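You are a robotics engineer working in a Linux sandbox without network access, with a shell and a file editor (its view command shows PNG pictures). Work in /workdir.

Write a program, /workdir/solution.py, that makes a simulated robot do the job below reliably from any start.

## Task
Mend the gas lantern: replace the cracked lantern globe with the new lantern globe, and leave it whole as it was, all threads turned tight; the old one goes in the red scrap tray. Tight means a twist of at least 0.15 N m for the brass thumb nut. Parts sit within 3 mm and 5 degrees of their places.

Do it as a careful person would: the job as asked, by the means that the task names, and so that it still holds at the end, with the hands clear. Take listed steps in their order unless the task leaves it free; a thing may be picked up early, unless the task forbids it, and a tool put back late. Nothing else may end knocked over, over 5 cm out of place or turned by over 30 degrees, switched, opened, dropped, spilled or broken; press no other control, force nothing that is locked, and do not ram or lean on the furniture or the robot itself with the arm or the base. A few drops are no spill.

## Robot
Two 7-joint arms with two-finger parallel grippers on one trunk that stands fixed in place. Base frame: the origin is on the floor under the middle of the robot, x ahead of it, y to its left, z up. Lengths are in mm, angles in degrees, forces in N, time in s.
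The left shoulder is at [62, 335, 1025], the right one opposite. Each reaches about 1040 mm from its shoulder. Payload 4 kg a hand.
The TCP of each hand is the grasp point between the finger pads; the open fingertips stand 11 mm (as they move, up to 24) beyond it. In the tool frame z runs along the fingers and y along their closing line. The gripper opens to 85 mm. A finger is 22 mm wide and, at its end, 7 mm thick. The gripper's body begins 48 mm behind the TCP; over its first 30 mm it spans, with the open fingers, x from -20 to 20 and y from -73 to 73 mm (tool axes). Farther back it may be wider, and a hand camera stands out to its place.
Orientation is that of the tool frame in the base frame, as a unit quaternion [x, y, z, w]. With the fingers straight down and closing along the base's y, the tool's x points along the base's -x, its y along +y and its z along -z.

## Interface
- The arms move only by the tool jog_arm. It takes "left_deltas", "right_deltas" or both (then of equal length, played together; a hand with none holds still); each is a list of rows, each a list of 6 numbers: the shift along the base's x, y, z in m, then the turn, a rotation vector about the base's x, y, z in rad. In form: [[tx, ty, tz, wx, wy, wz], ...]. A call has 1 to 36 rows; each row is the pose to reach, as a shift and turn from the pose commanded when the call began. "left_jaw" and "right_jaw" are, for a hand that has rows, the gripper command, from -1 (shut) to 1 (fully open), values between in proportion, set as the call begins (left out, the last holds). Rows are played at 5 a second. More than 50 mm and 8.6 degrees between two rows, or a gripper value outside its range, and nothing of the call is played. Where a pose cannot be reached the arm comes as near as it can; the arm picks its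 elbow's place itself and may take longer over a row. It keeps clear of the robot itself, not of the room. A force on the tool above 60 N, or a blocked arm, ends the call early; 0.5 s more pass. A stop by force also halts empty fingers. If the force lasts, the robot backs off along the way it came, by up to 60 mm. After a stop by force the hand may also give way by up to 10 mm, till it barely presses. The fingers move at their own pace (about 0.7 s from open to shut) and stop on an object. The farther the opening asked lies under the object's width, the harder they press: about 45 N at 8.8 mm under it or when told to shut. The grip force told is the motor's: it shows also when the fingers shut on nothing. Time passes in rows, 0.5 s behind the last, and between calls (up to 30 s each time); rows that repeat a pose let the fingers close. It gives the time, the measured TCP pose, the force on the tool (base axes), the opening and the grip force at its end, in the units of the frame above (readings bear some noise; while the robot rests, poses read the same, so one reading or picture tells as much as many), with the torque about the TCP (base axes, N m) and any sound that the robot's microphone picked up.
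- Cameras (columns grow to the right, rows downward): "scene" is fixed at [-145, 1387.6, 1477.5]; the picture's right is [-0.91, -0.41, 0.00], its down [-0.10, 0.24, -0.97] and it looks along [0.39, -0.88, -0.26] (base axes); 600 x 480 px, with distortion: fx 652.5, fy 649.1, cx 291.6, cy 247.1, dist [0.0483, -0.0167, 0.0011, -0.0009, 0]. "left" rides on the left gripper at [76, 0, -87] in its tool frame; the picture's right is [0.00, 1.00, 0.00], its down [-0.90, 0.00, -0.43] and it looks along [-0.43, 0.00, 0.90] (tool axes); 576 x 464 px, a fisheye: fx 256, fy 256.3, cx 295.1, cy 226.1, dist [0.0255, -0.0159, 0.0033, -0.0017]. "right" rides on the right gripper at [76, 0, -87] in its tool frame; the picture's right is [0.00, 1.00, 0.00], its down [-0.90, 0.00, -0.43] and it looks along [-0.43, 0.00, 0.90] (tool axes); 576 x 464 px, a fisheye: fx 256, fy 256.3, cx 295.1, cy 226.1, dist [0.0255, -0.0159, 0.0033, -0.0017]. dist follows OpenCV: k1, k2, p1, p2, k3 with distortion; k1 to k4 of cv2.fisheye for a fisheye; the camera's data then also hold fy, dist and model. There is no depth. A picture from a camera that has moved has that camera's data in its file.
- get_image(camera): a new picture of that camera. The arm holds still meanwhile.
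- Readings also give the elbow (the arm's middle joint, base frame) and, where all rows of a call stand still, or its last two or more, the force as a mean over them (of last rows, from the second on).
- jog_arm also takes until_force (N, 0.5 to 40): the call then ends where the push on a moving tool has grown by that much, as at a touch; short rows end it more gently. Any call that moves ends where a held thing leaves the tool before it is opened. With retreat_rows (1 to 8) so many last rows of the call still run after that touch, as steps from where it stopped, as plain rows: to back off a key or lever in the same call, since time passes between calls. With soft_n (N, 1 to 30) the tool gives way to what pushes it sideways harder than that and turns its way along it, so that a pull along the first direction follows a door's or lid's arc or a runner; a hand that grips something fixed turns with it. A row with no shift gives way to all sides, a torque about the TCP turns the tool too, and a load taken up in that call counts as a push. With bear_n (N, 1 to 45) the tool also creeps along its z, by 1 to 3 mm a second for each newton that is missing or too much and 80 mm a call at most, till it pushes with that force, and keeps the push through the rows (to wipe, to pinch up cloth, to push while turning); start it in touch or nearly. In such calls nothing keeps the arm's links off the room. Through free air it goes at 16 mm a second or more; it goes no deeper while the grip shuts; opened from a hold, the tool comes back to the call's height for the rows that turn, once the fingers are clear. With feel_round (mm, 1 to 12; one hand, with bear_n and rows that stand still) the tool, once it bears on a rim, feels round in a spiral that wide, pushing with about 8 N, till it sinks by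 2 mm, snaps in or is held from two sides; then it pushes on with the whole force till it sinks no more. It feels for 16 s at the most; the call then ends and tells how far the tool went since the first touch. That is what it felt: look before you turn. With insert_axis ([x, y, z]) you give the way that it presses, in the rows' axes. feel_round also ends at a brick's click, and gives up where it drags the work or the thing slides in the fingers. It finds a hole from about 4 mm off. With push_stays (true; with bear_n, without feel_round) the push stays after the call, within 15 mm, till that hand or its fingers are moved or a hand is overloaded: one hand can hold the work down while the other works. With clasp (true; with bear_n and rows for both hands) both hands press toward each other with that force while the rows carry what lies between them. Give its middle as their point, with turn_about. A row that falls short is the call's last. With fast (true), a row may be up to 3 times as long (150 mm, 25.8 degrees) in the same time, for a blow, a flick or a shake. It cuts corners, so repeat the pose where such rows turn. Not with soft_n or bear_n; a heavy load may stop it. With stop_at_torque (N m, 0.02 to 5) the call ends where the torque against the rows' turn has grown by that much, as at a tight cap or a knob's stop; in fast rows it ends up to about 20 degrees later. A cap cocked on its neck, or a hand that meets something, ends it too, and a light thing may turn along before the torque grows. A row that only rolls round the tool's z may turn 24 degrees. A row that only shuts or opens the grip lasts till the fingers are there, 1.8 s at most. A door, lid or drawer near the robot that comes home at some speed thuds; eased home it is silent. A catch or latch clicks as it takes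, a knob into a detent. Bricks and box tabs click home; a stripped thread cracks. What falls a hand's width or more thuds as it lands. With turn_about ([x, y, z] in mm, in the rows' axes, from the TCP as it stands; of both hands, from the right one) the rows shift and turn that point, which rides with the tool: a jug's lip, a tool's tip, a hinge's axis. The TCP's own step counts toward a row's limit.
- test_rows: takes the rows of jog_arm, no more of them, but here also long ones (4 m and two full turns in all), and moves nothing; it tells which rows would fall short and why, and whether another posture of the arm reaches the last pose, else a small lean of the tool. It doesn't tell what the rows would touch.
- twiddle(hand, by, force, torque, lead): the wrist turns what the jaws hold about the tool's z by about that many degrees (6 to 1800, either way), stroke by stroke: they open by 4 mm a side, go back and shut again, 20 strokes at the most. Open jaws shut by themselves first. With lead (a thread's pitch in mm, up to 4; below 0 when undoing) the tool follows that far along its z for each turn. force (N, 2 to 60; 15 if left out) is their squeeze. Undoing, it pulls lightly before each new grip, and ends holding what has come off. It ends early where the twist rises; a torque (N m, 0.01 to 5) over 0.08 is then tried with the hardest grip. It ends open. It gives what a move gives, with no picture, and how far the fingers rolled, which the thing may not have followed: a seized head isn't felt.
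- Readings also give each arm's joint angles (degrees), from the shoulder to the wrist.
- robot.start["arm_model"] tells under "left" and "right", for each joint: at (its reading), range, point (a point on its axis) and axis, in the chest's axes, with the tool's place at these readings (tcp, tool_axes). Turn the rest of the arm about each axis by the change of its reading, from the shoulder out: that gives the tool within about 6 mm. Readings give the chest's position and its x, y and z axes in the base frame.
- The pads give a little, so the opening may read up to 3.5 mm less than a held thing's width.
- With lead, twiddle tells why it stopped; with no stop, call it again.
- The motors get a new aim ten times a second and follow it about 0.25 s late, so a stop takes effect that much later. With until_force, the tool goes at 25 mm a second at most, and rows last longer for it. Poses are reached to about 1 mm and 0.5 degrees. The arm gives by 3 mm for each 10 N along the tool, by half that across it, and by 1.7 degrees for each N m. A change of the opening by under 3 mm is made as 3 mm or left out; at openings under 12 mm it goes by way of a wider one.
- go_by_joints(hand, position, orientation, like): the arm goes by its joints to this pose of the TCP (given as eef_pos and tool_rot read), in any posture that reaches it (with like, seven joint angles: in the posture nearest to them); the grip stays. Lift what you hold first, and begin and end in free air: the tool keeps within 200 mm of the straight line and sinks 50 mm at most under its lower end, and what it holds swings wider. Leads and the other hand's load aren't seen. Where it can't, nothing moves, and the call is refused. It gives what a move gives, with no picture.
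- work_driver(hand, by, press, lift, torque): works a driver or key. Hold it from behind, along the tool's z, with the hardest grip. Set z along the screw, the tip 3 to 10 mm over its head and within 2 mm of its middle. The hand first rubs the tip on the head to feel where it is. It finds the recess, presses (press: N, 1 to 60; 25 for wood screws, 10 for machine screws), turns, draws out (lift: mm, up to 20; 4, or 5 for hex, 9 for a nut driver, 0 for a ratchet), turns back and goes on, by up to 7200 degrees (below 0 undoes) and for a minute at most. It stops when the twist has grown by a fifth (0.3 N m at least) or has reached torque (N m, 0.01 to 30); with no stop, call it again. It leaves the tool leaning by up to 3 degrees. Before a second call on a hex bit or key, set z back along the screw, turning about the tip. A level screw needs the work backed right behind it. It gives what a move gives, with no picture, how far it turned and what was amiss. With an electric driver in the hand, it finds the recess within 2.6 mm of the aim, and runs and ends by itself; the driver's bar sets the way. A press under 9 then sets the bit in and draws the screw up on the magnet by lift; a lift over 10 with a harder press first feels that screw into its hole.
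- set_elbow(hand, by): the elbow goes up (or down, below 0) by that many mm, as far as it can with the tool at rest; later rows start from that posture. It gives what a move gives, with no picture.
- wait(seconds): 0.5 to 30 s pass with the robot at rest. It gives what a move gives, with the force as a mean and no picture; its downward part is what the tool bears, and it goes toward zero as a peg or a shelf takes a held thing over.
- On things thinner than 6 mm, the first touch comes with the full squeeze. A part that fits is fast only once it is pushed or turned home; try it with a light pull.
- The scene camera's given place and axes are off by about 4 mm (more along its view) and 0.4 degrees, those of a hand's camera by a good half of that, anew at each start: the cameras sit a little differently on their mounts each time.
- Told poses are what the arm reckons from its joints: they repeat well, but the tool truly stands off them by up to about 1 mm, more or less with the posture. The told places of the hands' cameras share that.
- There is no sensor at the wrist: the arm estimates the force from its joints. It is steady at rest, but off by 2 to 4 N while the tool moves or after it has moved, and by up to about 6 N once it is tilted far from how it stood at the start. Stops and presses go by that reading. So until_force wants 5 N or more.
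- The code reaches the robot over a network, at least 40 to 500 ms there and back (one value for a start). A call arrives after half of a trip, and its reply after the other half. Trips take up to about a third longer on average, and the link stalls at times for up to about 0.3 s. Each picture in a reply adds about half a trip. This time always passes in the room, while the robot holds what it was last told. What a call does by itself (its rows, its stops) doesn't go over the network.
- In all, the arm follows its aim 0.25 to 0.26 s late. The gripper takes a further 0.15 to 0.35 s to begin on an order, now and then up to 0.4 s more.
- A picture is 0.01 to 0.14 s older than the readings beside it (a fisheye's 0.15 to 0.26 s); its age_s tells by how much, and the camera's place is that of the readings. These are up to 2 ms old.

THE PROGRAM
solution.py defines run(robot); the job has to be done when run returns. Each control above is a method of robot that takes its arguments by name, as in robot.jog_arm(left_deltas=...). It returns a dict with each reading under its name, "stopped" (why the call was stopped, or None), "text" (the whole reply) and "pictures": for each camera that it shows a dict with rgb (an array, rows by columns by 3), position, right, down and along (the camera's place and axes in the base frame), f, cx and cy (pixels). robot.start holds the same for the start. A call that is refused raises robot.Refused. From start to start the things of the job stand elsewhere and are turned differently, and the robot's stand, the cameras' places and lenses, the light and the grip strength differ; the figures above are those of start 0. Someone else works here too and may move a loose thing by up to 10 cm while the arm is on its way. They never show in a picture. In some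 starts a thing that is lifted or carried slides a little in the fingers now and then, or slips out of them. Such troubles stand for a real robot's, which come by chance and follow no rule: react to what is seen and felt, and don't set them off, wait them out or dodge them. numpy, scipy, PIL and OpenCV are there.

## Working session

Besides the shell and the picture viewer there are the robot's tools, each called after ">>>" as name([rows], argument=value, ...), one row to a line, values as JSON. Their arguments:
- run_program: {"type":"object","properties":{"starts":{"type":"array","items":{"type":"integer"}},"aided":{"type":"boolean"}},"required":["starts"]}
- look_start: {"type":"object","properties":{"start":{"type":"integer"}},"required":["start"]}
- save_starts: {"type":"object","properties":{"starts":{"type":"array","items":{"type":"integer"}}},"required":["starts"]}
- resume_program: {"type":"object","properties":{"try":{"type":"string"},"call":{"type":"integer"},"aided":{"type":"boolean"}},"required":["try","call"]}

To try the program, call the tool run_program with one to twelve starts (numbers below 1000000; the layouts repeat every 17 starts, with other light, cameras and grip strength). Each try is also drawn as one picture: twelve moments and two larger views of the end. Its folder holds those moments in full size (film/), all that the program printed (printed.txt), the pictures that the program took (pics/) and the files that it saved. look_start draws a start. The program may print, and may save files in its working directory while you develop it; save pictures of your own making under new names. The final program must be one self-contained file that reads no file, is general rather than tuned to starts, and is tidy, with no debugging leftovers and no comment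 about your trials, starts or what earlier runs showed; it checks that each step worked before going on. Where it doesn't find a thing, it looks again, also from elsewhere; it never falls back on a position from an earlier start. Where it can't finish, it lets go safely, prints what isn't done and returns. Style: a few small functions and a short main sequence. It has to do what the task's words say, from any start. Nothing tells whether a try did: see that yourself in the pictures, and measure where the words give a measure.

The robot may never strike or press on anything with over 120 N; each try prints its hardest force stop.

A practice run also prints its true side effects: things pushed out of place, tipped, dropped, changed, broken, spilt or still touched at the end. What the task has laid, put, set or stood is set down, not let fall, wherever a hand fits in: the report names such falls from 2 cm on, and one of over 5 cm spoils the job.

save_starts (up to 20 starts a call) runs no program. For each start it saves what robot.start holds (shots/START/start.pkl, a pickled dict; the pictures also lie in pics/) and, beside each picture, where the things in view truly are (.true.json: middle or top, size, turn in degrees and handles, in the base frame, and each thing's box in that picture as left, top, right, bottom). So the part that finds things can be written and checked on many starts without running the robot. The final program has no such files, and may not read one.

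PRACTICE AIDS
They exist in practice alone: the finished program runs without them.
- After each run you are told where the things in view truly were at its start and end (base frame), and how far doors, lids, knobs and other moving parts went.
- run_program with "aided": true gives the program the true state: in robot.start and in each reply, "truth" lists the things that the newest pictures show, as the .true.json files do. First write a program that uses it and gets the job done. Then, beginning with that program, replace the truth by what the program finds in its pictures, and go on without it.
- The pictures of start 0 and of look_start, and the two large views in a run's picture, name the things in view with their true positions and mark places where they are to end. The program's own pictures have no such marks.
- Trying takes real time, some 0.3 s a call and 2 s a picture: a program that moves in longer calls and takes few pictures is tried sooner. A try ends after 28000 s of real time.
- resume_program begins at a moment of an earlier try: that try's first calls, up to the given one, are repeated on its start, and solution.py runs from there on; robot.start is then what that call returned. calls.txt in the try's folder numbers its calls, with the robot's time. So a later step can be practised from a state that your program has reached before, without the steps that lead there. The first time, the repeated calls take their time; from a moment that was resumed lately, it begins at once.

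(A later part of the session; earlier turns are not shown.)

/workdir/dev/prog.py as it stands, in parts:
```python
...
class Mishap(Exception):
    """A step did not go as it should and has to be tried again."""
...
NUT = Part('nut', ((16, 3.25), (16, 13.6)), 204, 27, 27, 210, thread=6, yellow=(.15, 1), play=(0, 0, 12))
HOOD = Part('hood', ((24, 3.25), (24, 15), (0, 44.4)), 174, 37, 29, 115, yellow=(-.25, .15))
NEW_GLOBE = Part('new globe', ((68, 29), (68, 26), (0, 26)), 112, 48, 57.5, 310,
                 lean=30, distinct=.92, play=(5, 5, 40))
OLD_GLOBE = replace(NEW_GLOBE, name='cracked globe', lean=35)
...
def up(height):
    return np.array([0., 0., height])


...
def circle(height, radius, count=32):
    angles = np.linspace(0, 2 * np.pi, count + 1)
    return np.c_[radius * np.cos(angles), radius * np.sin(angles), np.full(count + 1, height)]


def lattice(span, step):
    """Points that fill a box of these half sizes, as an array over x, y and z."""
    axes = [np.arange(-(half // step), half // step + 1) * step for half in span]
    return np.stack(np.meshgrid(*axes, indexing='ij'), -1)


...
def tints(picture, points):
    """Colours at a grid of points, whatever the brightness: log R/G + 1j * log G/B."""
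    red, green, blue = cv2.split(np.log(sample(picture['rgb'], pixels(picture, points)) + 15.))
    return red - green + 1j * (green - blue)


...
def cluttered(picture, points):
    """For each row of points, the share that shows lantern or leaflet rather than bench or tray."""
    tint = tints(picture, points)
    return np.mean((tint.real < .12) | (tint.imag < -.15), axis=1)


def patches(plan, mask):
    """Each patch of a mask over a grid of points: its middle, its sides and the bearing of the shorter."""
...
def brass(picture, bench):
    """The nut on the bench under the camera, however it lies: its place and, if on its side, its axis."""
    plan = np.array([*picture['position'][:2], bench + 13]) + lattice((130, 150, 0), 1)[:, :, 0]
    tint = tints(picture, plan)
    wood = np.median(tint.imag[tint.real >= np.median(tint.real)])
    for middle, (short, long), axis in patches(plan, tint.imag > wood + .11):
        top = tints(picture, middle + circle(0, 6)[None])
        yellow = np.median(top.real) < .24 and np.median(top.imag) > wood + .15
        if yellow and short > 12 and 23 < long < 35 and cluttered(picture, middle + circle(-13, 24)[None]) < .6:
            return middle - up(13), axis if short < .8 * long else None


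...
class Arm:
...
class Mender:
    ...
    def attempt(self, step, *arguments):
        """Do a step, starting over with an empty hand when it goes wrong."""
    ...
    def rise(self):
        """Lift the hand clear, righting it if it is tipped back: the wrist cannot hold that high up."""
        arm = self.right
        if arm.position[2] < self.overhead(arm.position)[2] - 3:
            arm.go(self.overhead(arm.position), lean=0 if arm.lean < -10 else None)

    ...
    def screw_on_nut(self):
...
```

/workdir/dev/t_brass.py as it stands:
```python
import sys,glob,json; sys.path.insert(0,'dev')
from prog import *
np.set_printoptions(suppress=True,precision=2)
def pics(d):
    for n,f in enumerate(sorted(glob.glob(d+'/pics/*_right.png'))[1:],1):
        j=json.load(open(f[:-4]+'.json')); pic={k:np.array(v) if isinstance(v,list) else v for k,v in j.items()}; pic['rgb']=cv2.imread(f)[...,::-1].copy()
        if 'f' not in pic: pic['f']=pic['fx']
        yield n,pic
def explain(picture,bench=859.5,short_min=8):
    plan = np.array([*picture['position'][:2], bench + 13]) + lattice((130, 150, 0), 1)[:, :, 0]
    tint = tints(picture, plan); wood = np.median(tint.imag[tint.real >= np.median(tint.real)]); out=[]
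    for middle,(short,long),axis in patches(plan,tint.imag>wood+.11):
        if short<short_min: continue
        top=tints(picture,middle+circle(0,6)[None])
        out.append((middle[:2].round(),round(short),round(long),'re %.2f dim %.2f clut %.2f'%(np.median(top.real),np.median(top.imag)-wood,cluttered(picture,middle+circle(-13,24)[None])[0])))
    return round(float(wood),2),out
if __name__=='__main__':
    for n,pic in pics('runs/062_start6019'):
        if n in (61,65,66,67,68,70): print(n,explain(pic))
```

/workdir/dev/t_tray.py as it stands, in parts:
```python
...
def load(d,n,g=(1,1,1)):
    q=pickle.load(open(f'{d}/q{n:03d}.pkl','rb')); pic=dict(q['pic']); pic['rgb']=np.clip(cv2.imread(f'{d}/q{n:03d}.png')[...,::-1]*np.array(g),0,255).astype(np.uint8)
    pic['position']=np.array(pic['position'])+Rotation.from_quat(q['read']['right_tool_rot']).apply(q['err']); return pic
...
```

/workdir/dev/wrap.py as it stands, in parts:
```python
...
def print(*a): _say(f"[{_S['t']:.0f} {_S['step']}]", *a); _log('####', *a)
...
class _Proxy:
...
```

```bash
cd /workdir && cat > dev/t_brass2.py <<'EOF'
import sys,glob,json,pickle; sys.path.insert(0,'dev')
from prog import *
from t_brass import pics
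from multiprocessing import Pool
def cands(picture,bench=859.5):
    plan = np.array([*picture['position'][:2], bench + 13]) + lattice((130, 150, 0), 1)[:, :, 0]
    tint = tints(picture, plan); wood = np.median(tint.imag[tint.real >= np.median(tint.real)]); woodr=np.median(tint.real); out=[]
    for middle,(short,long),axis in patches(plan,tint.imag>wood+.11):
        if not (short>12 and 23<long<35): continue
        top=tints(picture,middle+circle(0,6)[None])
        out.append((middle[:2].round().tolist(),round(short),round(long),round(float(np.median(top.real)),3),round(float(np.median(top.imag)-wood),3),round(float(cluttered(picture,middle+circle(-13,24)[None])[0]),2),round(float(woodr),2)))
    return out
def work(d):
    res=[]
    for n,pic in pics(d):
        if pic['position'][2]<1150: continue
        for c in cands(pic): res.append((d,n,pic['position'].round().tolist(),c))
    return res
if __name__=='__main__':
    ds=sorted(glob.glob('runs/062_*')+glob.glob('runs/060_*')+glob.glob('runs/054_*')+glob.glob('runs/053_*'))
    with Pool(4) as p: res=sum(p.map(work,ds),[])
    pickle.dump(res,open('tmp/brass2.pkl','wb'))
    print(len(ds),len(res))
    ok=[r for r in res if r[3][4]>.15 and r[3][5]<.6]
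    print('hist of real',np.histogram([r[3][3] for r in ok],np.arange(0,.6,.02)))
    for r in ok:
        if r[3][3]>=.22: print(r)
EOF
nproc; time python3 dev/t_brass2.py | cut -c1-200 | head -120
```

```text
2
48 1030
hist of real (array([  0,   0,   2,   8,   7,  78, 140, 189,  23,   8,   5,   1,   3,
         6,   1,   0,   0,   0,   0,   3,   8,   8,  35,  48,  27,   7,
         1,   1,   0]), array([0.  , 0.02, 0.04, 0.06, 0.08, 0.1 , 0.12, 0.14, 0.16, 0.18, 0.2 ,
       0.22, 0.24, 0.26, 0.28, 0.3 , 0.32, 0.34, 0.36, 0.38, 0.4 , 0.42,
       0.44, 0.46, 0.48, 0.5 , 0.52, 0.54, 0.56, 0.58]))
('runs/053_start4001', 11, [560.0, -249.0, 1215.0], ([443.0, -383.0], 25, 32, 0.507, 0.238, 0.0, 0.29))
('runs/053_start4001', 54, [556.0, -316.0, 1216.0], ([440.0, -404.0], 29, 34, 0.47, 0.181, 0.0, 0.29))
('runs/053_start4001', 56, [555.0, -316.0, 1215.0], ([440.0, -407.0], 28, 30, 0.459, 0.175, 0.0, 0.29))
('runs/053_start4002', 48, [607.0, -275.0, 1216.0], ([492.0, -393.0], 30, 34, 0.465, 0.158, 0.0, 0.28))
('runs/053_start4002', 81, [607.0, -310.0, 1216.0], ([492.0, -406.0], 30, 30, 0.436, 0.157, 0.0, 0.28))
('runs/053_start4003', 11, [618.0, -256.0, 1214.0], ([498.0, -388.0], 19, 34, 0.481, 0.216, 0.0, 0.29))
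('runs/053_start4004', 35, [551.0, 128.0, 1242.0], ([432.0, 4.0], 21, 25, 0.543, 0.19, 0.0, 0.31))
('runs/053_start4004', 54, [556.0, -310.0, 1215.0], ([442.0, -405.0], 32, 33, 0.476, 0.156, 0.0, 0.28))
('runs/053_start4005', 10, [543.0, -270.0, 1216.0], ([438.0, -358.0], 28, 32, 0.472, 0.173, 0.0, 0.28))
('runs/053_start4005', 13, [543.0, -268.0, 1216.0], ([438.0, -357.0], 32, 33, 0.474, 0.201, 0.0, 0.28))
('runs/053_start4005', 30, [544.0, -269.0, 1216.0], ([437.0, -358.0], 31, 34, 0.477, 0.195, 0.0, 0.28))
('runs/053_start4005', 54, [555.0, -256.0, 1215.0], ([440.0, -354.0], 29, 29, 0.462, 0.167, 0.0, 0.28))
('runs/053_start4005', 56, [554.0, -259.0, 1216.0], ([439.0, -356.0], 28, 30, 0.483, 0.181, 0.0, 0.28))
('runs/053_start4006', 10, [496.0, -273.0, 1216.0], ([389.0, -358.0], 33, 35, 0.458, 0.158, 0.0, 0.27))
('runs/053_start4006', 29, [494.0, -274.0, 1215.0], ([388.0, -362.0], 29, 33, 0.468, 0.194, 0.0, 0.27))
('runs/053_start4006', 53, [504.0, -264.0, 1215.0], ([390.0, -359.0], 27, 31, 0.466, 0.159, 0.0, 0.28))
('runs/053_start4006', 55, [504.0, -261.0, 1214.0], ([390.0, -356.0], 31, 33, 0.508, 0.22, 0.0, 0.28))
('runs/053_start4007', 9, [432.0, -55.0, 1196.0], ([309.0, -117.0], 14, 25, 0.581, 0.151, 0.27, 0.26))
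('runs/053_start4007', 10, [497.0, -272.0, 1216.0], ([391.0, -361.0], 31, 31, 0.444, 0.184, 0.0, 0.26))
('runs/053_start4007', 30, [493.0, -273.0, 1215.0], ([389.0, -360.0], 31, 34, 0.442, 0.191, 0.0, 0.26))
('runs/053_start4008', 54, [504.0, -262.0, 1215.0], ([389.0, -358.0], 29, 33, 0.479, 0.232, 0.0, 0.26))
('runs/053_start4009', 49, [499.0, -121.0, 1217.0], ([391.0, -257.0], 24, 28, 0.416, 0.188, 0.0, 0.25))
('runs/053_start4009', 54, [503.0, -212.0, 1216.0], ([388.0, -305.0], 30, 30, 0.49, 0.226, 0.0, 0.25))
('runs/053_start4009', 56, [503.0, -213.0, 1216.0], ([387.0, -306.0], 29, 30, 0.484, 0.2, 0.0, 0.25))
('runs/053_start4010', 14, [540.0, -118.0, 1216.0], ([441.0, -255.0], 20, 28, 0.459, 0.153, 0.0, 0.31))
('runs/053_start4010', 33, [552.0, -75.0, 1159.0], ([554.0, -200.0], 13, 25, 0.271, 0.236, 0.27, 0.3))
('runs/053_start4010', 55, [553.0, -208.0, 1215.0], ([437.0, -308.0], 27, 28, 0.482, 0.189, 0.0, 0.31))
('runs/053_start4011', 54, [509.0, -258.0, 1215.0], ([393.0, -357.0], 27, 28, 0.465, 0.163, 0.0, 0.27))
('runs/053_start4011', 56, [508.0, -260.0, 1216.0], ([392.0, -356.0], 28, 28, 0.459, 0.165, 0.0, 0.27))
('runs/053_start4012', 25, [493.0, -220.0, 1217.0], ([384.0, -307.0], 33, 34, 0.49, 0.204, 0.0, 0.27))
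('runs/053_start4012', 54, [501.0, -210.0, 1217.0], ([386.0, -306.0], 27, 30, 0.481, 0.236, 0.0, 0.27))
('runs/053_start4012', 56, [502.0, -210.0, 1216.0], ([387.0, -303.0], 30, 31, 0.474, 0.218, 0.0, 0.27))
('runs/054_start4013', 10, [492.0, -170.0, 1217.0], ([387.0, -258.0], 32, 33, 0.427, 0.192, 0.0, 0.24))
('runs/054_start4013', 13, [490.0, -170.0, 1216.0], ([387.0, -257.0], 31, 33, 0.417, 0.179, 0.0, 0.24))
('runs/054_start4013', 30, [492.0, -173.0, 1215.0], ([387.0, -259.0], 27, 33, 0.438, 0.198, 0.0, 0.24))
('runs/054_start4013', 54, [503.0, -161.0, 1216.0], ([389.0, -256.0], 29, 31, 0.405, 0.175, 0.0, 0.25))
('runs/054_start4013', 56, [503.0, -163.0, 1216.0], ([389.0, -258.0], 26, 31, 0.417, 0.181, 0.0, 0.25))
('runs/054_start4014', 10, [546.0, -221.0, 1215.0], ([438.0, -312.0], 29, 33, 0.458, 0.169, 0.0, 0.29))
('runs/054_start4014', 25, [545.0, -219.0, 1215.0], ([439.0, -310.0], 29, 32, 0.477, 0.177, 0.0, 0.29))
('runs/054_start4014', 54, [556.0, -210.0, 1215.0], ([440.0, -308.0], 29, 31, 0.464, 0.163, 0.0, 0.29))
('runs/054_start4014', 56, [556.0, -207.0, 1215.0], ([441.0, -305.0], 30, 33, 0.47, 0.182, 0.0, 0.29))
('runs/054_start4015', 53, [502.0, -124.0, 1217.0], ([391.0, -262.0], 21, 24, 0.457, 0.175, 0.0, 0.29))
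('runs/054_start4015', 58, [504.0, -211.0, 1216.0], ([388.0, -311.0], 27, 30, 0.48, 0.187, 0.0, 0.29))
('runs/054_start4015', 60, [504.0, -212.0, 1216.0], ([388.0, -310.0], 26, 28, 0.477, 0.196, 0.0, 0.29))
('runs/054_start4016', 58, [505.0, -262.0, 1216.0], ([389.0, -355.0], 29, 33, 0.453, 0.18, 0.0, 0.25))
('runs/054_start4016', 60, [506.0, -261.0, 1217.0], ([390.0, -359.0], 25, 28, 0.475, 0.214, 0.0, 0.25))
('runs/054_start4017', 9, [478.0, -51.0, 1196.0], ([354.0, -117.0], 13, 27, 0.585, 0.155, 0.24, 0.29))
('runs/054_start4017', 13, [553.0, -237.0, 1215.0], ([438.0, -346.0], 31, 33, 0.498, 0.197, 0.0, 0.29))
('runs/054_start4017', 57, [553.0, -259.0, 1216.0], ([439.0, -356.0], 26, 32, 0.47, 0.174, 0.0, 0.29))
('runs/054_start4017', 59, [554.0, -259.0, 1216.0], ([440.0, -356.0], 25, 32, 0.487, 0.181, 0.0, 0.29))
('runs/054_start5101', 30, [495.0, -171.0, 1218.0], ([386.0, -256.0], 29, 33, 0.426, 0.165, 0.0, 0.24))
('runs/054_start5101', 54, [505.0, -158.0, 1217.0], ([389.0, -253.0], 28, 29, 0.467, 0.192, 0.0, 0.25))
('runs/054_start5101', 56, [506.0, -160.0, 1217.0], ([389.0, -255.0], 27, 29, 0.44, 0.199, 0.0, 0.25))
('runs/054_start5203', 10, [494.0, -168.0, 1216.0], ([387.0, -256.0], 32, 34, 0.442, 0.194, 0.0, 0.24))
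('runs/054_start5203', 13, [494.0, -170.0, 1216.0], ([387.0, -256.0], 32, 34, 0.431, 0.205, 0.0, 0.24))
('runs/054_start5203', 54, [503.0, -162.0, 1216.0], ([389.0, -257.0], 27, 32, 0.454, 0.199, 0.0, 0.25))
('runs/054_start5203', 56, [503.0, -163.0, 1216.0], ([388.0, -256.0], 30, 31, 0.454, 0.172, 0.0, 0.25))
('runs/054_start5305', 49, [503.0, -72.0, 1215.0], ([394.0, -209.0], 20, 27, 0.405, 0.156, 0.0, 0.23))
('runs/054_start5305', 54, [504.0, -160.0, 1215.0], ([390.0, -254.0], 27, 31, 0.405, 0.162, 0.0, 0.23))
('runs/054_start5305', 56, [503.0, -160.0, 1216.0], ([390.0, -253.0], 28, 32, 0.393, 0.162, 0.0, 0.23))
('runs/054_start5305', 58, [504.0, -160.0, 1215.0], ([390.0, -252.0], 28, 31, 0.436, 0.173, 0.0, 0.23))
('runs/054_start5407', 25, [497.0, -171.0, 1215.0], ([385.0, -258.0], 32, 33, 0.468, 0.155, 0.0, 0.28))
('runs/054_start5407', 30, [496.0, -169.0, 1215.0], ([384.0, -260.0], 25, 34, 0.442, 0.16, 0.0, 0.28))
('runs/054_start5407', 54, [507.0, -162.0, 1215.0], ([390.0, -259.0], 25, 25, 0.472, 0.196, 0.0, 0.28))
('runs/054_start5407', 56, [508.0, -162.0, 1215.0], ([390.0, -257.0], 25, 25, 0.479, 0.178, 0.0, 0.28))
('runs/054_start5509', 59, [503.0, -161.0, 1216.0], ([388.0, -257.0], 26, 31, 0.478, 0.192, 0.0, 0.27))
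('runs/054_start5509', 61, [504.0, -162.0, 1216.0], ([389.0, -255.0], 28, 30, 0.484, 0.192, 0.0, 0.27))
('runs/054_start5611', 29, [506.0, 52.0, 1216.0], ([588.0, -83.0], 23, 26, 0.231, 0.216, 0.3, 0.27))
('runs/054_start5611', 31, [507.0, 49.0, 1216.0], ([588.0, -83.0], 24, 26, 0.242, 0.232, 0.3, 0.27))
('runs/054_start5611', 42, [496.0, -169.0, 1216.0], ([390.0, -258.0], 32, 33, 0.48, 0.172, 0.0, 0.29))
('runs/054_start5611', 47, [494.0, -170.0, 1216.0], ([390.0, -258.0], 31, 33, 0.47, 0.172, 0.0, 0.29))
('runs/054_start5611', 73, [508.0, -159.0, 1216.0], ([392.0, -258.0], 27, 29, 0.488, 0.185, 0.0, 0.29))
('runs/054_start5713', 54, [507.0, -160.0, 1214.0], ([391.0, -258.0], 25, 29, 0.477, 0.196, 0.0, 0.26))
('runs/054_start5713', 56, [507.0, -162.0, 1215.0], ([391.0, -258.0], 25, 29, 0.461, 0.179, 0.0, 0.26))
('runs/054_start5713', 60, [496.0, -170.0, 1215.0], ([390.0, -257.0], 31, 32, 0.462, 0.195, 0.0, 0.26))
('runs/054_start5713', 61, [508.0, -160.0, 1215.0], ([392.0, -257.0], 26, 27, 0.488, 0.198, 0.0, 0.26))
('runs/054_start5713', 62, [507.0, -125.0, 1215.0], ([391.0, -244.0], 28, 32, 0.45, 0.198, 0.0, 0.27))
('runs/060_start6001', 54, [503.0, -208.0, 1215.0], ([389.0, -303.0], 30, 30, 0.449, 0.19, 0.0, 0.28))
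('runs/060_start6001', 56, [504.0, -208.0, 1216.0], ([389.0, -303.0], 29, 31, 0.447, 0.152, 0.0, 0.28))
('runs/060_start6002', 10, [498.0, -169.0, 1215.0], ([392.0, -256.0], 32, 33, 0.49, 0.206, 0.0, 0.28))
('runs/060_start6002', 25, [499.0, -170.0, 1216.0], ([391.0, -256.0], 31, 33, 0.48, 0.179, 0.0, 0.28))
('runs/060_start6003', 10, [542.0, -225.0, 1216.0], ([435.0, -315.0], 27, 33, 0.464, 0.173, 0.0, 0.28))
('runs/060_start6003', 25, [545.0, -223.0, 1216.0], ([437.0, -312.0], 27, 34, 0.464, 0.171, 0.0, 0.28))
('runs/060_start6003', 30, [545.0, -224.0, 1216.0], ([436.0, -312.0], 30, 33, 0.452, 0.162, 0.0, 0.28))
('runs/060_start6003', 54, [554.0, -214.0, 1216.0], ([439.0, -312.0], 29, 29, 0.449, 0.167, 0.0, 0.28))
('runs/060_start6004', 13, [494.0, -216.0, 1216.0], ([389.0, -303.0], 27, 34, 0.505, 0.168, 0.0, 0.34))
('runs/060_start6004', 54, [504.0, -207.0, 1216.0], ([392.0, -299.0], 32, 33, 0.504, 0.173, 0.0, 0.34))
('runs/060_start6004', 56, [504.0, -206.0, 1215.0], ([391.0, -300.0], 27, 33, 0.536, 0.19, 0.0, 0.34))
('runs/060_start6005', 54, [506.0, -258.0, 1216.0], ([392.0, -353.0], 28, 31, 0.421, 0.152, 0.0, 0.25))
('runs/060_start6006', 29, [546.0, -269.0, 1215.0], ([435.0, -357.0], 30, 33, 0.476, 0.176, 0.0, 0.28))
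('runs/060_start6006', 53, [555.0, -260.0, 1214.0], ([439.0, -358.0], 25, 27, 0.476, 0.201, 0.0, 0.29))
('runs/060_start6006', 55, [556.0, -262.0, 1216.0], ([440.0, -356.0], 28, 31, 0.447, 0.151, 0.0, 0.29))
('runs/060_start6007', 11, [562.0, -248.0, 1215.0], ([445.0, -382.0], 26, 32, 0.507, 0.231, 0.0, 0.27))
('runs/060_start6007', 14, [562.0, -247.0, 1215.0], ([445.0, -382.0], 26, 31, 0.484, 0.198, 0.0, 0.27))
('runs/060_start6007', 30, [545.0, -322.0, 1216.0], ([440.0, -404.0], 33, 33, 0.439, 0.167, 0.0, 0.27))
('runs/060_start6007', 56, [557.0, -309.0, 1216.0], ([443.0, -405.0], 29, 31, 0.504, 0.232, 0.0, 0.27))
('runs/060_start6008', 29, [596.0, -321.0, 1213.0], ([488.0, -406.0], 34, 34, 0.481, 0.18, 0.0, 0.29))
('runs/060_start6009', 11, [618.0, -253.0, 1216.0], ([498.0, -388.0], 19, 30, 0.49, 0.211, 0.0, 0.26))
('runs/060_start6009', 14, [618.0, -254.0, 1216.0], ([497.0, -387.0], 18, 34, 0.475, 0.211, 0.0, 0.26))
('runs/060_start6009', 30, [596.0, -321.0, 1215.0], ([489.0, -410.0], 33, 33, 0.444, 0.18, 0.0, 0.25))
('runs/060_start6009', 54, [606.0, -310.0, 1215.0], ([492.0, -407.0], 30, 32, 0.452, 0.186, 0.0, 0.26))
('runs/060_start6010', 54, [555.0, -312.0, 1215.0], ([443.0, -407.0], 27, 30, 0.49, 0.205, 0.0, 0.27))
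('runs/060_start6010', 56, [556.0, -314.0, 1215.0], ([442.0, -407.0], 27, 31, 0.457, 0.188, 0.0, 0.27))
('runs/060_start6011', 14, [558.0, -173.0, 1216.0], ([448.0, -310.0], 22, 25, 0.454, 0.155, 0.0, 0.28))
('runs/060_start6011', 17, [559.0, -173.0, 1216.0], ([453.0, -318.0], 15, 28, 0.468, 0.194, 0.0, 0.28))
('runs/060_start6011', 58, [559.0, -261.0, 1216.0], ([444.0, -357.0], 31, 31, 0.461, 0.182, 0.0, 0.28))
('runs/060_start6011', 60, [559.0, -260.0, 1215.0], ([444.0, -354.0], 31, 32, 0.47, 0.164, 0.0, 0.28))
('runs/060_start6012', 53, [506.0, -262.0, 1215.0], ([391.0, -358.0], 30, 34, 0.452, 0.156, 0.0, 0.28))
('runs/060_start6012', 55, [506.0, -261.0, 1214.0], ([391.0, -359.0], 27, 29, 0.475, 0.186, 0.0, 0.28))
('runs/062_start6013', 58, [503.0, -258.0, 1216.0], ([388.0, -356.0], 29, 32, 0.461, 0.174, 0.0, 0.28))
('runs/062_start6013', 60, [504.0, -258.0, 1216.0], ([388.0, -355.0], 28, 31, 0.449, 0.155, 0.0, 0.28))
('runs/062_start6015', 49, [502.0, -123.0, 1215.0], ([397.0, -259.0], 21, 28, 0.47, 0.166, 0.0, 0.29))
('runs/062_start6015', 54, [507.0, -211.0, 1217.0], ([392.0, -306.0], 30, 32, 0.492, 0.164, 0.0, 0.29))
('runs/062_start6015', 56, [508.0, -210.0, 1216.0], ([393.0, -303.0], 30, 33, 0.443, 0.166, 0.0, 0.29))
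real	0m36.389s
user	0m50.112s
sys	0m8.393s
```

```bash
cd /workdir && python3 - <<'EOF'
import pickle
res=pickle.load(open('tmp/brass2.pkl','rb'))
for r in res:
    if r[3][4]>.15 and r[3][5]<.6 and .2<=r[3][3]<.4: print(r)
EOF
sed -i 's/np.median(top.real) < .24 and/np.median(top.real) < .33 and/' dev/prog.py && diff dev/prog.py dev/final_062.py
cat > dev/exp16.py <<'EOF'

def run(robot):
    p = _Proxy(robot); m = Mender.__new__(Mender); _S['m'] = m
    m.robot = p; m.left, m.right = Arm(p, 'left'), Arm(p, 'right'); m.camera_error = np.zeros(3); m.in_hand = np.zeros(3); m.blocked = []
    m.lantern = np.array([504.,50,859.5]); m.tray = np.array([532.,266,864])
    m.places = {NUT: m.lantern + up(204), HOOD: m.lantern + up(174), NEW_GLOBE: m.lantern + up(112), OLD_GLOBE: np.array([532.,266,864])}
    arm = m.right; m.rise(); first = [True]
    m.attempt(m.calibrate) if False else None
    def screw():
        if first[0]:
            first[0] = False; arm.lost = NUT; raise Mishap('fallen')
        m.screw_on_nut()
    for step in ((screw,), (m.withdraw,)):
        print(m.attempt(*step))
EOF
cat dev/prog.py dev/wrap.py dev/exp16.py > solution.py
python3 - <<'EOF'
import sys; sys.path.insert(0,'/workdir/dev')
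import json,glob
for f in sorted(glob.glob('/workdir/runs/062_start6019/pics/*_right.json'))[50:66]:
    j=json.load(open(f)); print(f[-14:], [round(v) for v in j['position']], j.get('time_s'))
EOF
```

```text
('runs/053_start4010', 33, [552.0, -75.0, 1159.0], ([554.0, -200.0], 13, 25, 0.271, 0.236, 0.27, 0.3))
('runs/054_start5305', 56, [503.0, -160.0, 1216.0], ([390.0, -253.0], 28, 32, 0.393, 0.162, 0.0, 0.23))
('runs/054_start5611', 29, [506.0, 52.0, 1216.0], ([588.0, -83.0], 23, 26, 0.231, 0.216, 0.3, 0.27))
('runs/054_start5611', 30, [496.0, -169.0, 1215.0], ([587.0, -81.0], 17, 28, 0.206, 0.183, 0.3, 0.29))
('runs/054_start5611', 31, [507.0, 49.0, 1216.0], ([588.0, -83.0], 24, 26, 0.242, 0.232, 0.3, 0.27))
('runs/054_start5611', 50, [495.0, -24.0, 1159.0], ([506.0, -152.0], 15, 27, 0.201, 0.215, 0.27, 0.28))
('runs/060_start6004', 32, [526.0, -70.0, 1199.0], ([508.0, -208.0], 25, 30, 0.201, 0.19, 0.0, 0.33))
('runs/060_start6004', 33, [525.0, -71.0, 1159.0], ([505.0, -206.0], 22, 31, 0.204, 0.18, 0.21, 0.33))
('runs/060_start6004', 54, [504.0, -207.0, 1216.0], ([508.0, -205.0], 29, 29, 0.203, 0.177, 0.0, 0.34))
('runs/062_start6019', 66, [544.0, -70.0, 1216.0], ([563.0, 11.0], 20, 29, 0.259, 0.234, 0.21, 0.29))
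('runs/062_start6019', 67, [502.0, -62.0, 1216.0], ([561.0, 12.0], 23, 25, 0.271, 0.255, 0.24, 0.3))
('runs/062_start6019', 75, [544.0, -70.0, 1215.0], ([563.0, 11.0], 21, 29, 0.261, 0.225, 0.21, 0.29))
('runs/062_start6019', 76, [503.0, -61.0, 1216.0], ([562.0, 11.0], 21, 28, 0.273, 0.221, 0.24, 0.3))
('runs/062_start6019', 84, [544.0, -71.0, 1216.0], ([561.0, 12.0], 22, 26, 0.263, 0.229, 0.21, 0.29))
('runs/062_start6019', 85, [502.0, -60.0, 1215.0], ([561.0, 13.0], 23, 26, 0.292, 0.274, 0.24, 0.3))
('runs/062_start6019', 93, [544.0, -72.0, 1217.0], ([563.0, 11.0], 20, 28, 0.257, 0.233, 0.21, 0.29))
('runs/062_start6019', 94, [502.0, -60.0, 1215.0], ([563.0, 12.0], 21, 29, 0.271, 0.23, 0.24, 0.3))
('runs/062_start6020', 25, [544.0, -218.0, 1215.0], ([433.0, -306.0], 28, 32, 0.399, 0.17, 0.0, 0.2))
('runs/062_start6020', 55, [554.0, -212.0, 1216.0], ([437.0, -305.0], 26, 27, 0.386, 0.186, 0.0, 0.2))
217c217
<         yellow = np.median(top.real) < .33 and np.median(top.imag) > wood + .15
---
>         yellow = np.median(top.real) < .24 and np.median(top.imag) > wood + .15
269_right.json [529, -144, 1024] None
273_right.json [528, -143, 985] None
279_right.json [531, -20, 1207] None
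287_right.json [502, 50, 1215] None
291_right.json [502, -162, 1216] None
293_right.json [503, 51, 1216] None
295_right.json [503, -162, 1216] None
298_right.json [526, -233, 1015] None
307_right.json [502, -161, 1216] None
309_right.json [544, -71, 1215] None
311_right.json [502, 49, 1216] None
313_right.json [544, -72, 1216] None
316_right.json [569, -142, 1014] None
320_right.json [570, -143, 974] None
330_right.json [502, 48, 1215] None
332_right.json [494, -172, 1216] None
```

```bash
cd /workdir && python3 - <<'EOF'
import pickle, numpy as np
res=pickle.load(open('tmp/brass2.pkl','rb'))
ok=[r[3] for r in res if r[3][4]>.15 and r[3][5]<.6]
nut=np.array([(c[3],c[6]) for c in ok if c[3]<.33]); false=np.array([(c[3],c[6]) for c in ok if c[3]>=.33])
print('nut', nut[:,0].max(), (nut[:,0]-nut[:,1]).max(), nut[:,1].min(), nut[:,1].max())
print('false', false[:,0].min(), (false[:,0]-false[:,1]).min())
EOF
```

```text
nut 0.292 0.030000000000000013 0.11 0.34
false 0.386 0.135
```

>>> resume_program(try="062_start6019", call=440, aided=true)

```text
refused: call: 1 to 366 in that try
```

>>> resume_program(try="062_start6019", call=286, aided=true)

```text
start 6019: the program ran to its end; ended at 1079 s after 227 calls; force stops 0; side effects: none; picture: runs/063_start6019/film.png
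truly, at the start (base frame, mm): new lantern globe middle [532.0, -86.0, 894.0], turned 141.0 degrees; lantern hood middle [505.0, 50.0, 1046.0], turned -90.0 degrees; brass thumb nut middle [505.0, 50.0, 1066.0], turned -90.0 degrees; cracked lantern globe middle [505.0, 50.0, 1006.0], turned -90.0 degrees; red scrap tray top [532.0, 266.0, 864.0], turned -55.0 degrees; purple gas lantern middle [505.0, 50.0, 964.0], turned -90.0 degrees; lantern leaflet middle [694.0, -80.0, 993.0], turned -90.0 degrees; red scrap tray middle [532.0, 266.0, 872.0], turned -55.0 degrees
truly, at the end (base frame, mm): new lantern globe middle [504.0, 52.0, 1006.0], turned 141.0 degrees; lantern hood middle [505.0, 51.0, 1046.0], turned -91.0 degrees; brass thumb nut middle [505.0, 52.0, 1066.0], turned -104.0 degrees; cracked lantern globe middle [530.0, 268.0, 898.0], turned -94.0 degrees; red scrap tray top [532.0, 266.0, 864.0], turned -55.0 degrees; purple gas lantern middle [505.0, 52.0, 964.0], turned -90.0 degrees; red scrap tray middle [532.0, 266.0, 872.0], turned -55.0 degrees; lantern leaflet middle [698.0, -81.0, 993.0], turned -90.0 degrees
truly, parts that move: roti press handle turns from 0 (shut) to 80 (open) degrees: -0 at the start, -0 to -0 on the way, -0 at the end; pressure lamp air pump slides from 0 (shut) to 35 (open) mm: -0 at the start, -0 to -0 on the way, -0 at the end; pressure lamp spark button slides from 0 (shut) to 4 (open) mm: -0 at the start, -0 to -0 on the way, -0 at the end; pressure lamp fuel valve turns from 0 (shut) to 120 (open) degrees: 0 at the start, 0 to 0 on the way, 0 at the end; coconut press plate slides from 0 (shut) to 122 (open) mm: 0 at the start, 0 to 0 on the way, 0 at the end
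[541 screw ] Mishap: fallen.
[784 screw ] Mishap: the nut does not stand upright.
[1069 screw ] True
[1079 withdraw ] True
```

```bash
cd /workdir && ls runs/063_start6019 | head -20 && grep -v "^c[0-9]" runs/063_start6019/log.txt | head -120 | cut -c1-170
```

```text
calls.txt
film
film.png
log.txt
pics
printed.txt
q001.pkl
q001.png
q002.pkl
q002.png
q003.pkl
q003.png
q004.pkl
q004.png
q005.pkl
q005.png
q006.pkl
q006.png
q007.pkl
q007.png
== screw 
#### Mishap: fallen.
  pic 1 call 4
    top 0 [505.   51.4 859.5] 0.64 
    top 1 [504.8  51.3 859.5] 0.55 
    top 2 [505.   51.3 859.5] 1.00 
    top tip [505.   51.4 859.5] 0.96 ('err', array([1. , 1.4]), 0)
    sight nut (5, 5, 6) None 0.99 true [559.  11. 864.] tilt 47 age 0
  pic 2 call 6
  pic 3 call 8
  pic 4 call 10
  pic 5 call 12
  pic 6 call 14
  pic 7 call 22
  pic 8 call 30
  pic 9 call 38
  pic 10 call 46
  pic 11 call 54
  pic 12 call 62
  pic 13 call 70
  pic 14 call 72
  pic 15 call 80
  pic 16 call 82
  pic 17 call 90
  pic 18 call 92
#### Mishap: the nut does not stand upright.
  pic 19 call 103
    top 0 [504.4  51.5 859.5] 0.61 
    top 1 [504.4  51.3 859.5] 0.51 
    top 2 [504.4  51.3 859.5] 0.97 
    top tip [504.3  51.5 859.5] 0.86 ('err', array([0.3, 1.5]), 0)
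    sight nut (5, 5, 6) None 0.98 true [547. -28. 860.] tilt 0 age 0
  pic 20 call 105
  pic 21 call 107
  pic 22 call 109
    lower loose nut [   0. -176.    0.] 5.5 signed 5.5
  pic 23 call 122
  pic 24 call 124
    sight nut (12, 12, 0) [ 504.8 -122.4  859.5] 1.24 err [ 0.8  0.6 -0.5] tilt 0 age 0
  pic 25 call 129
    sight nut (130, 150, 0) [ 505.8 -121.4  859.5] 1.40 err [ 1.8  1.6 -0.5] tilt 0 age 0
  pic 26 call 131
    top 0 [504.6  51.5 859.5] 0.60 
    top 1 [504.6  51.4 859.5] 0.57 
    top 2 [504.7  51.4 859.5] 0.97 
    top tip [504.6  51.6 859.5] 0.87 ('err', array([0.6, 1.6]), 0)
  pic 27 call 133
    sight nut (130, 150, 0) [ 505.3 -121.5  859.5] 1.43 err [ 1.3  1.5 -0.5] tilt 0 age 0
  pic 28 call 136
    sight nut (12, 12, 0) [ 503.6 -123.7  859.5] 1.33 err [-0.4 -0.7 -0.5] tilt 0 age 0
  pic 29 call 140
    gauge nut [-0.5  0.5  0. ] True
  pic 30 call 146
    gauge nut [0.4 0.2 0.4] True
    lower nut [  0.   0. 204.] 1.8 signed 1.8
  pic 31 call 153
    top 0 [506.   53.3 859.5] 0.70 
    top 1 [506.4  53.6 859.5] 0.76 
    top 2 [506.2  53.1 859.5] 1.10 
    top tip [506.   53.3 859.5] 1.10 ('err', array([1. , 2.3]), 0)
    sight nut (5, 5, 6) [ 505.7   53.1 1065.7] 1.38 err [0.7 2.1 1.7] tilt 0 age 0
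  pic 32 call 157
    top 0 [505.2  52.8 859.5] 0.74 
    top 1 [505.   52.8 859.5] 0.79 
    top 2 [505.3  52.6 859.5] 1.13 
    top tip [505.2  52.7 859.5] 1.12 ('err', array([0.2, 1.7]), 0)
  pic 33 call 160
    top 0 [506.   53.3 859.5] 0.70 
    top 1 [506.5  53.1 859.5] 0.74 
    top 2 [506.2  53.1 859.5] 1.09 
    top tip [506.   53.3 859.5] 1.08 ('err', array([1. , 2.3]), 0)
  pic 34 call 163
    top 0 [505.7  53.5 859.5] 0.72 
    top 1 [505.5  53.4 859.5] 0.81 
    top 2 [505.7  53.3 859.5] 1.11 
    top tip [505.6  53.5 859.5] 1.13 ('err', array([0.6, 2.5]), 0)
  pic 35 call 166
    top 0 [505.5  53.3 859.5] 0.72 
    top 1 [505.4  53.2 859.5] 0.80 
    top 2 [505.6  53.1 859.5] 1.12 
    top tip [505.5  53.3 859.5] 1.12 ('err', array([0.5, 2.3]), 0)
  pic 36 call 170
    top 0 [506.2  53.3 859.5] 0.73 
    top 1 [506.5  53.5 859.5] 0.78 
    top 2 [506.2  53.3 859.5] 1.08 
    top tip [506.2  53.3 859.5] 1.10 ('err', array([1.2, 2.3]), 0)
    sight nut (5, 5, 6) [ 505.9   53.4 1065.4] 1.36 err [0.9 2.4 1.4] tilt 0 age 0
  pic 37 call 173
    sight nut (12, 12, 0) [ 506.    53.2 1065.4] 1.18 err [1.  2.2 1.4] tilt 0 age 0
  pic 38 call 218
    top 0 [506.2  53.4 859.5] 0.72 
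    top 1 [505.8  53.7 859.5] 0.68 
    top 2 [506.3  53.3 859.5] 1.18 
    top tip [506.2  53.4 859.5] 1.10 ('err', array([1.2, 1.4]), 0)
#### True
== withdraw 
#### True
```

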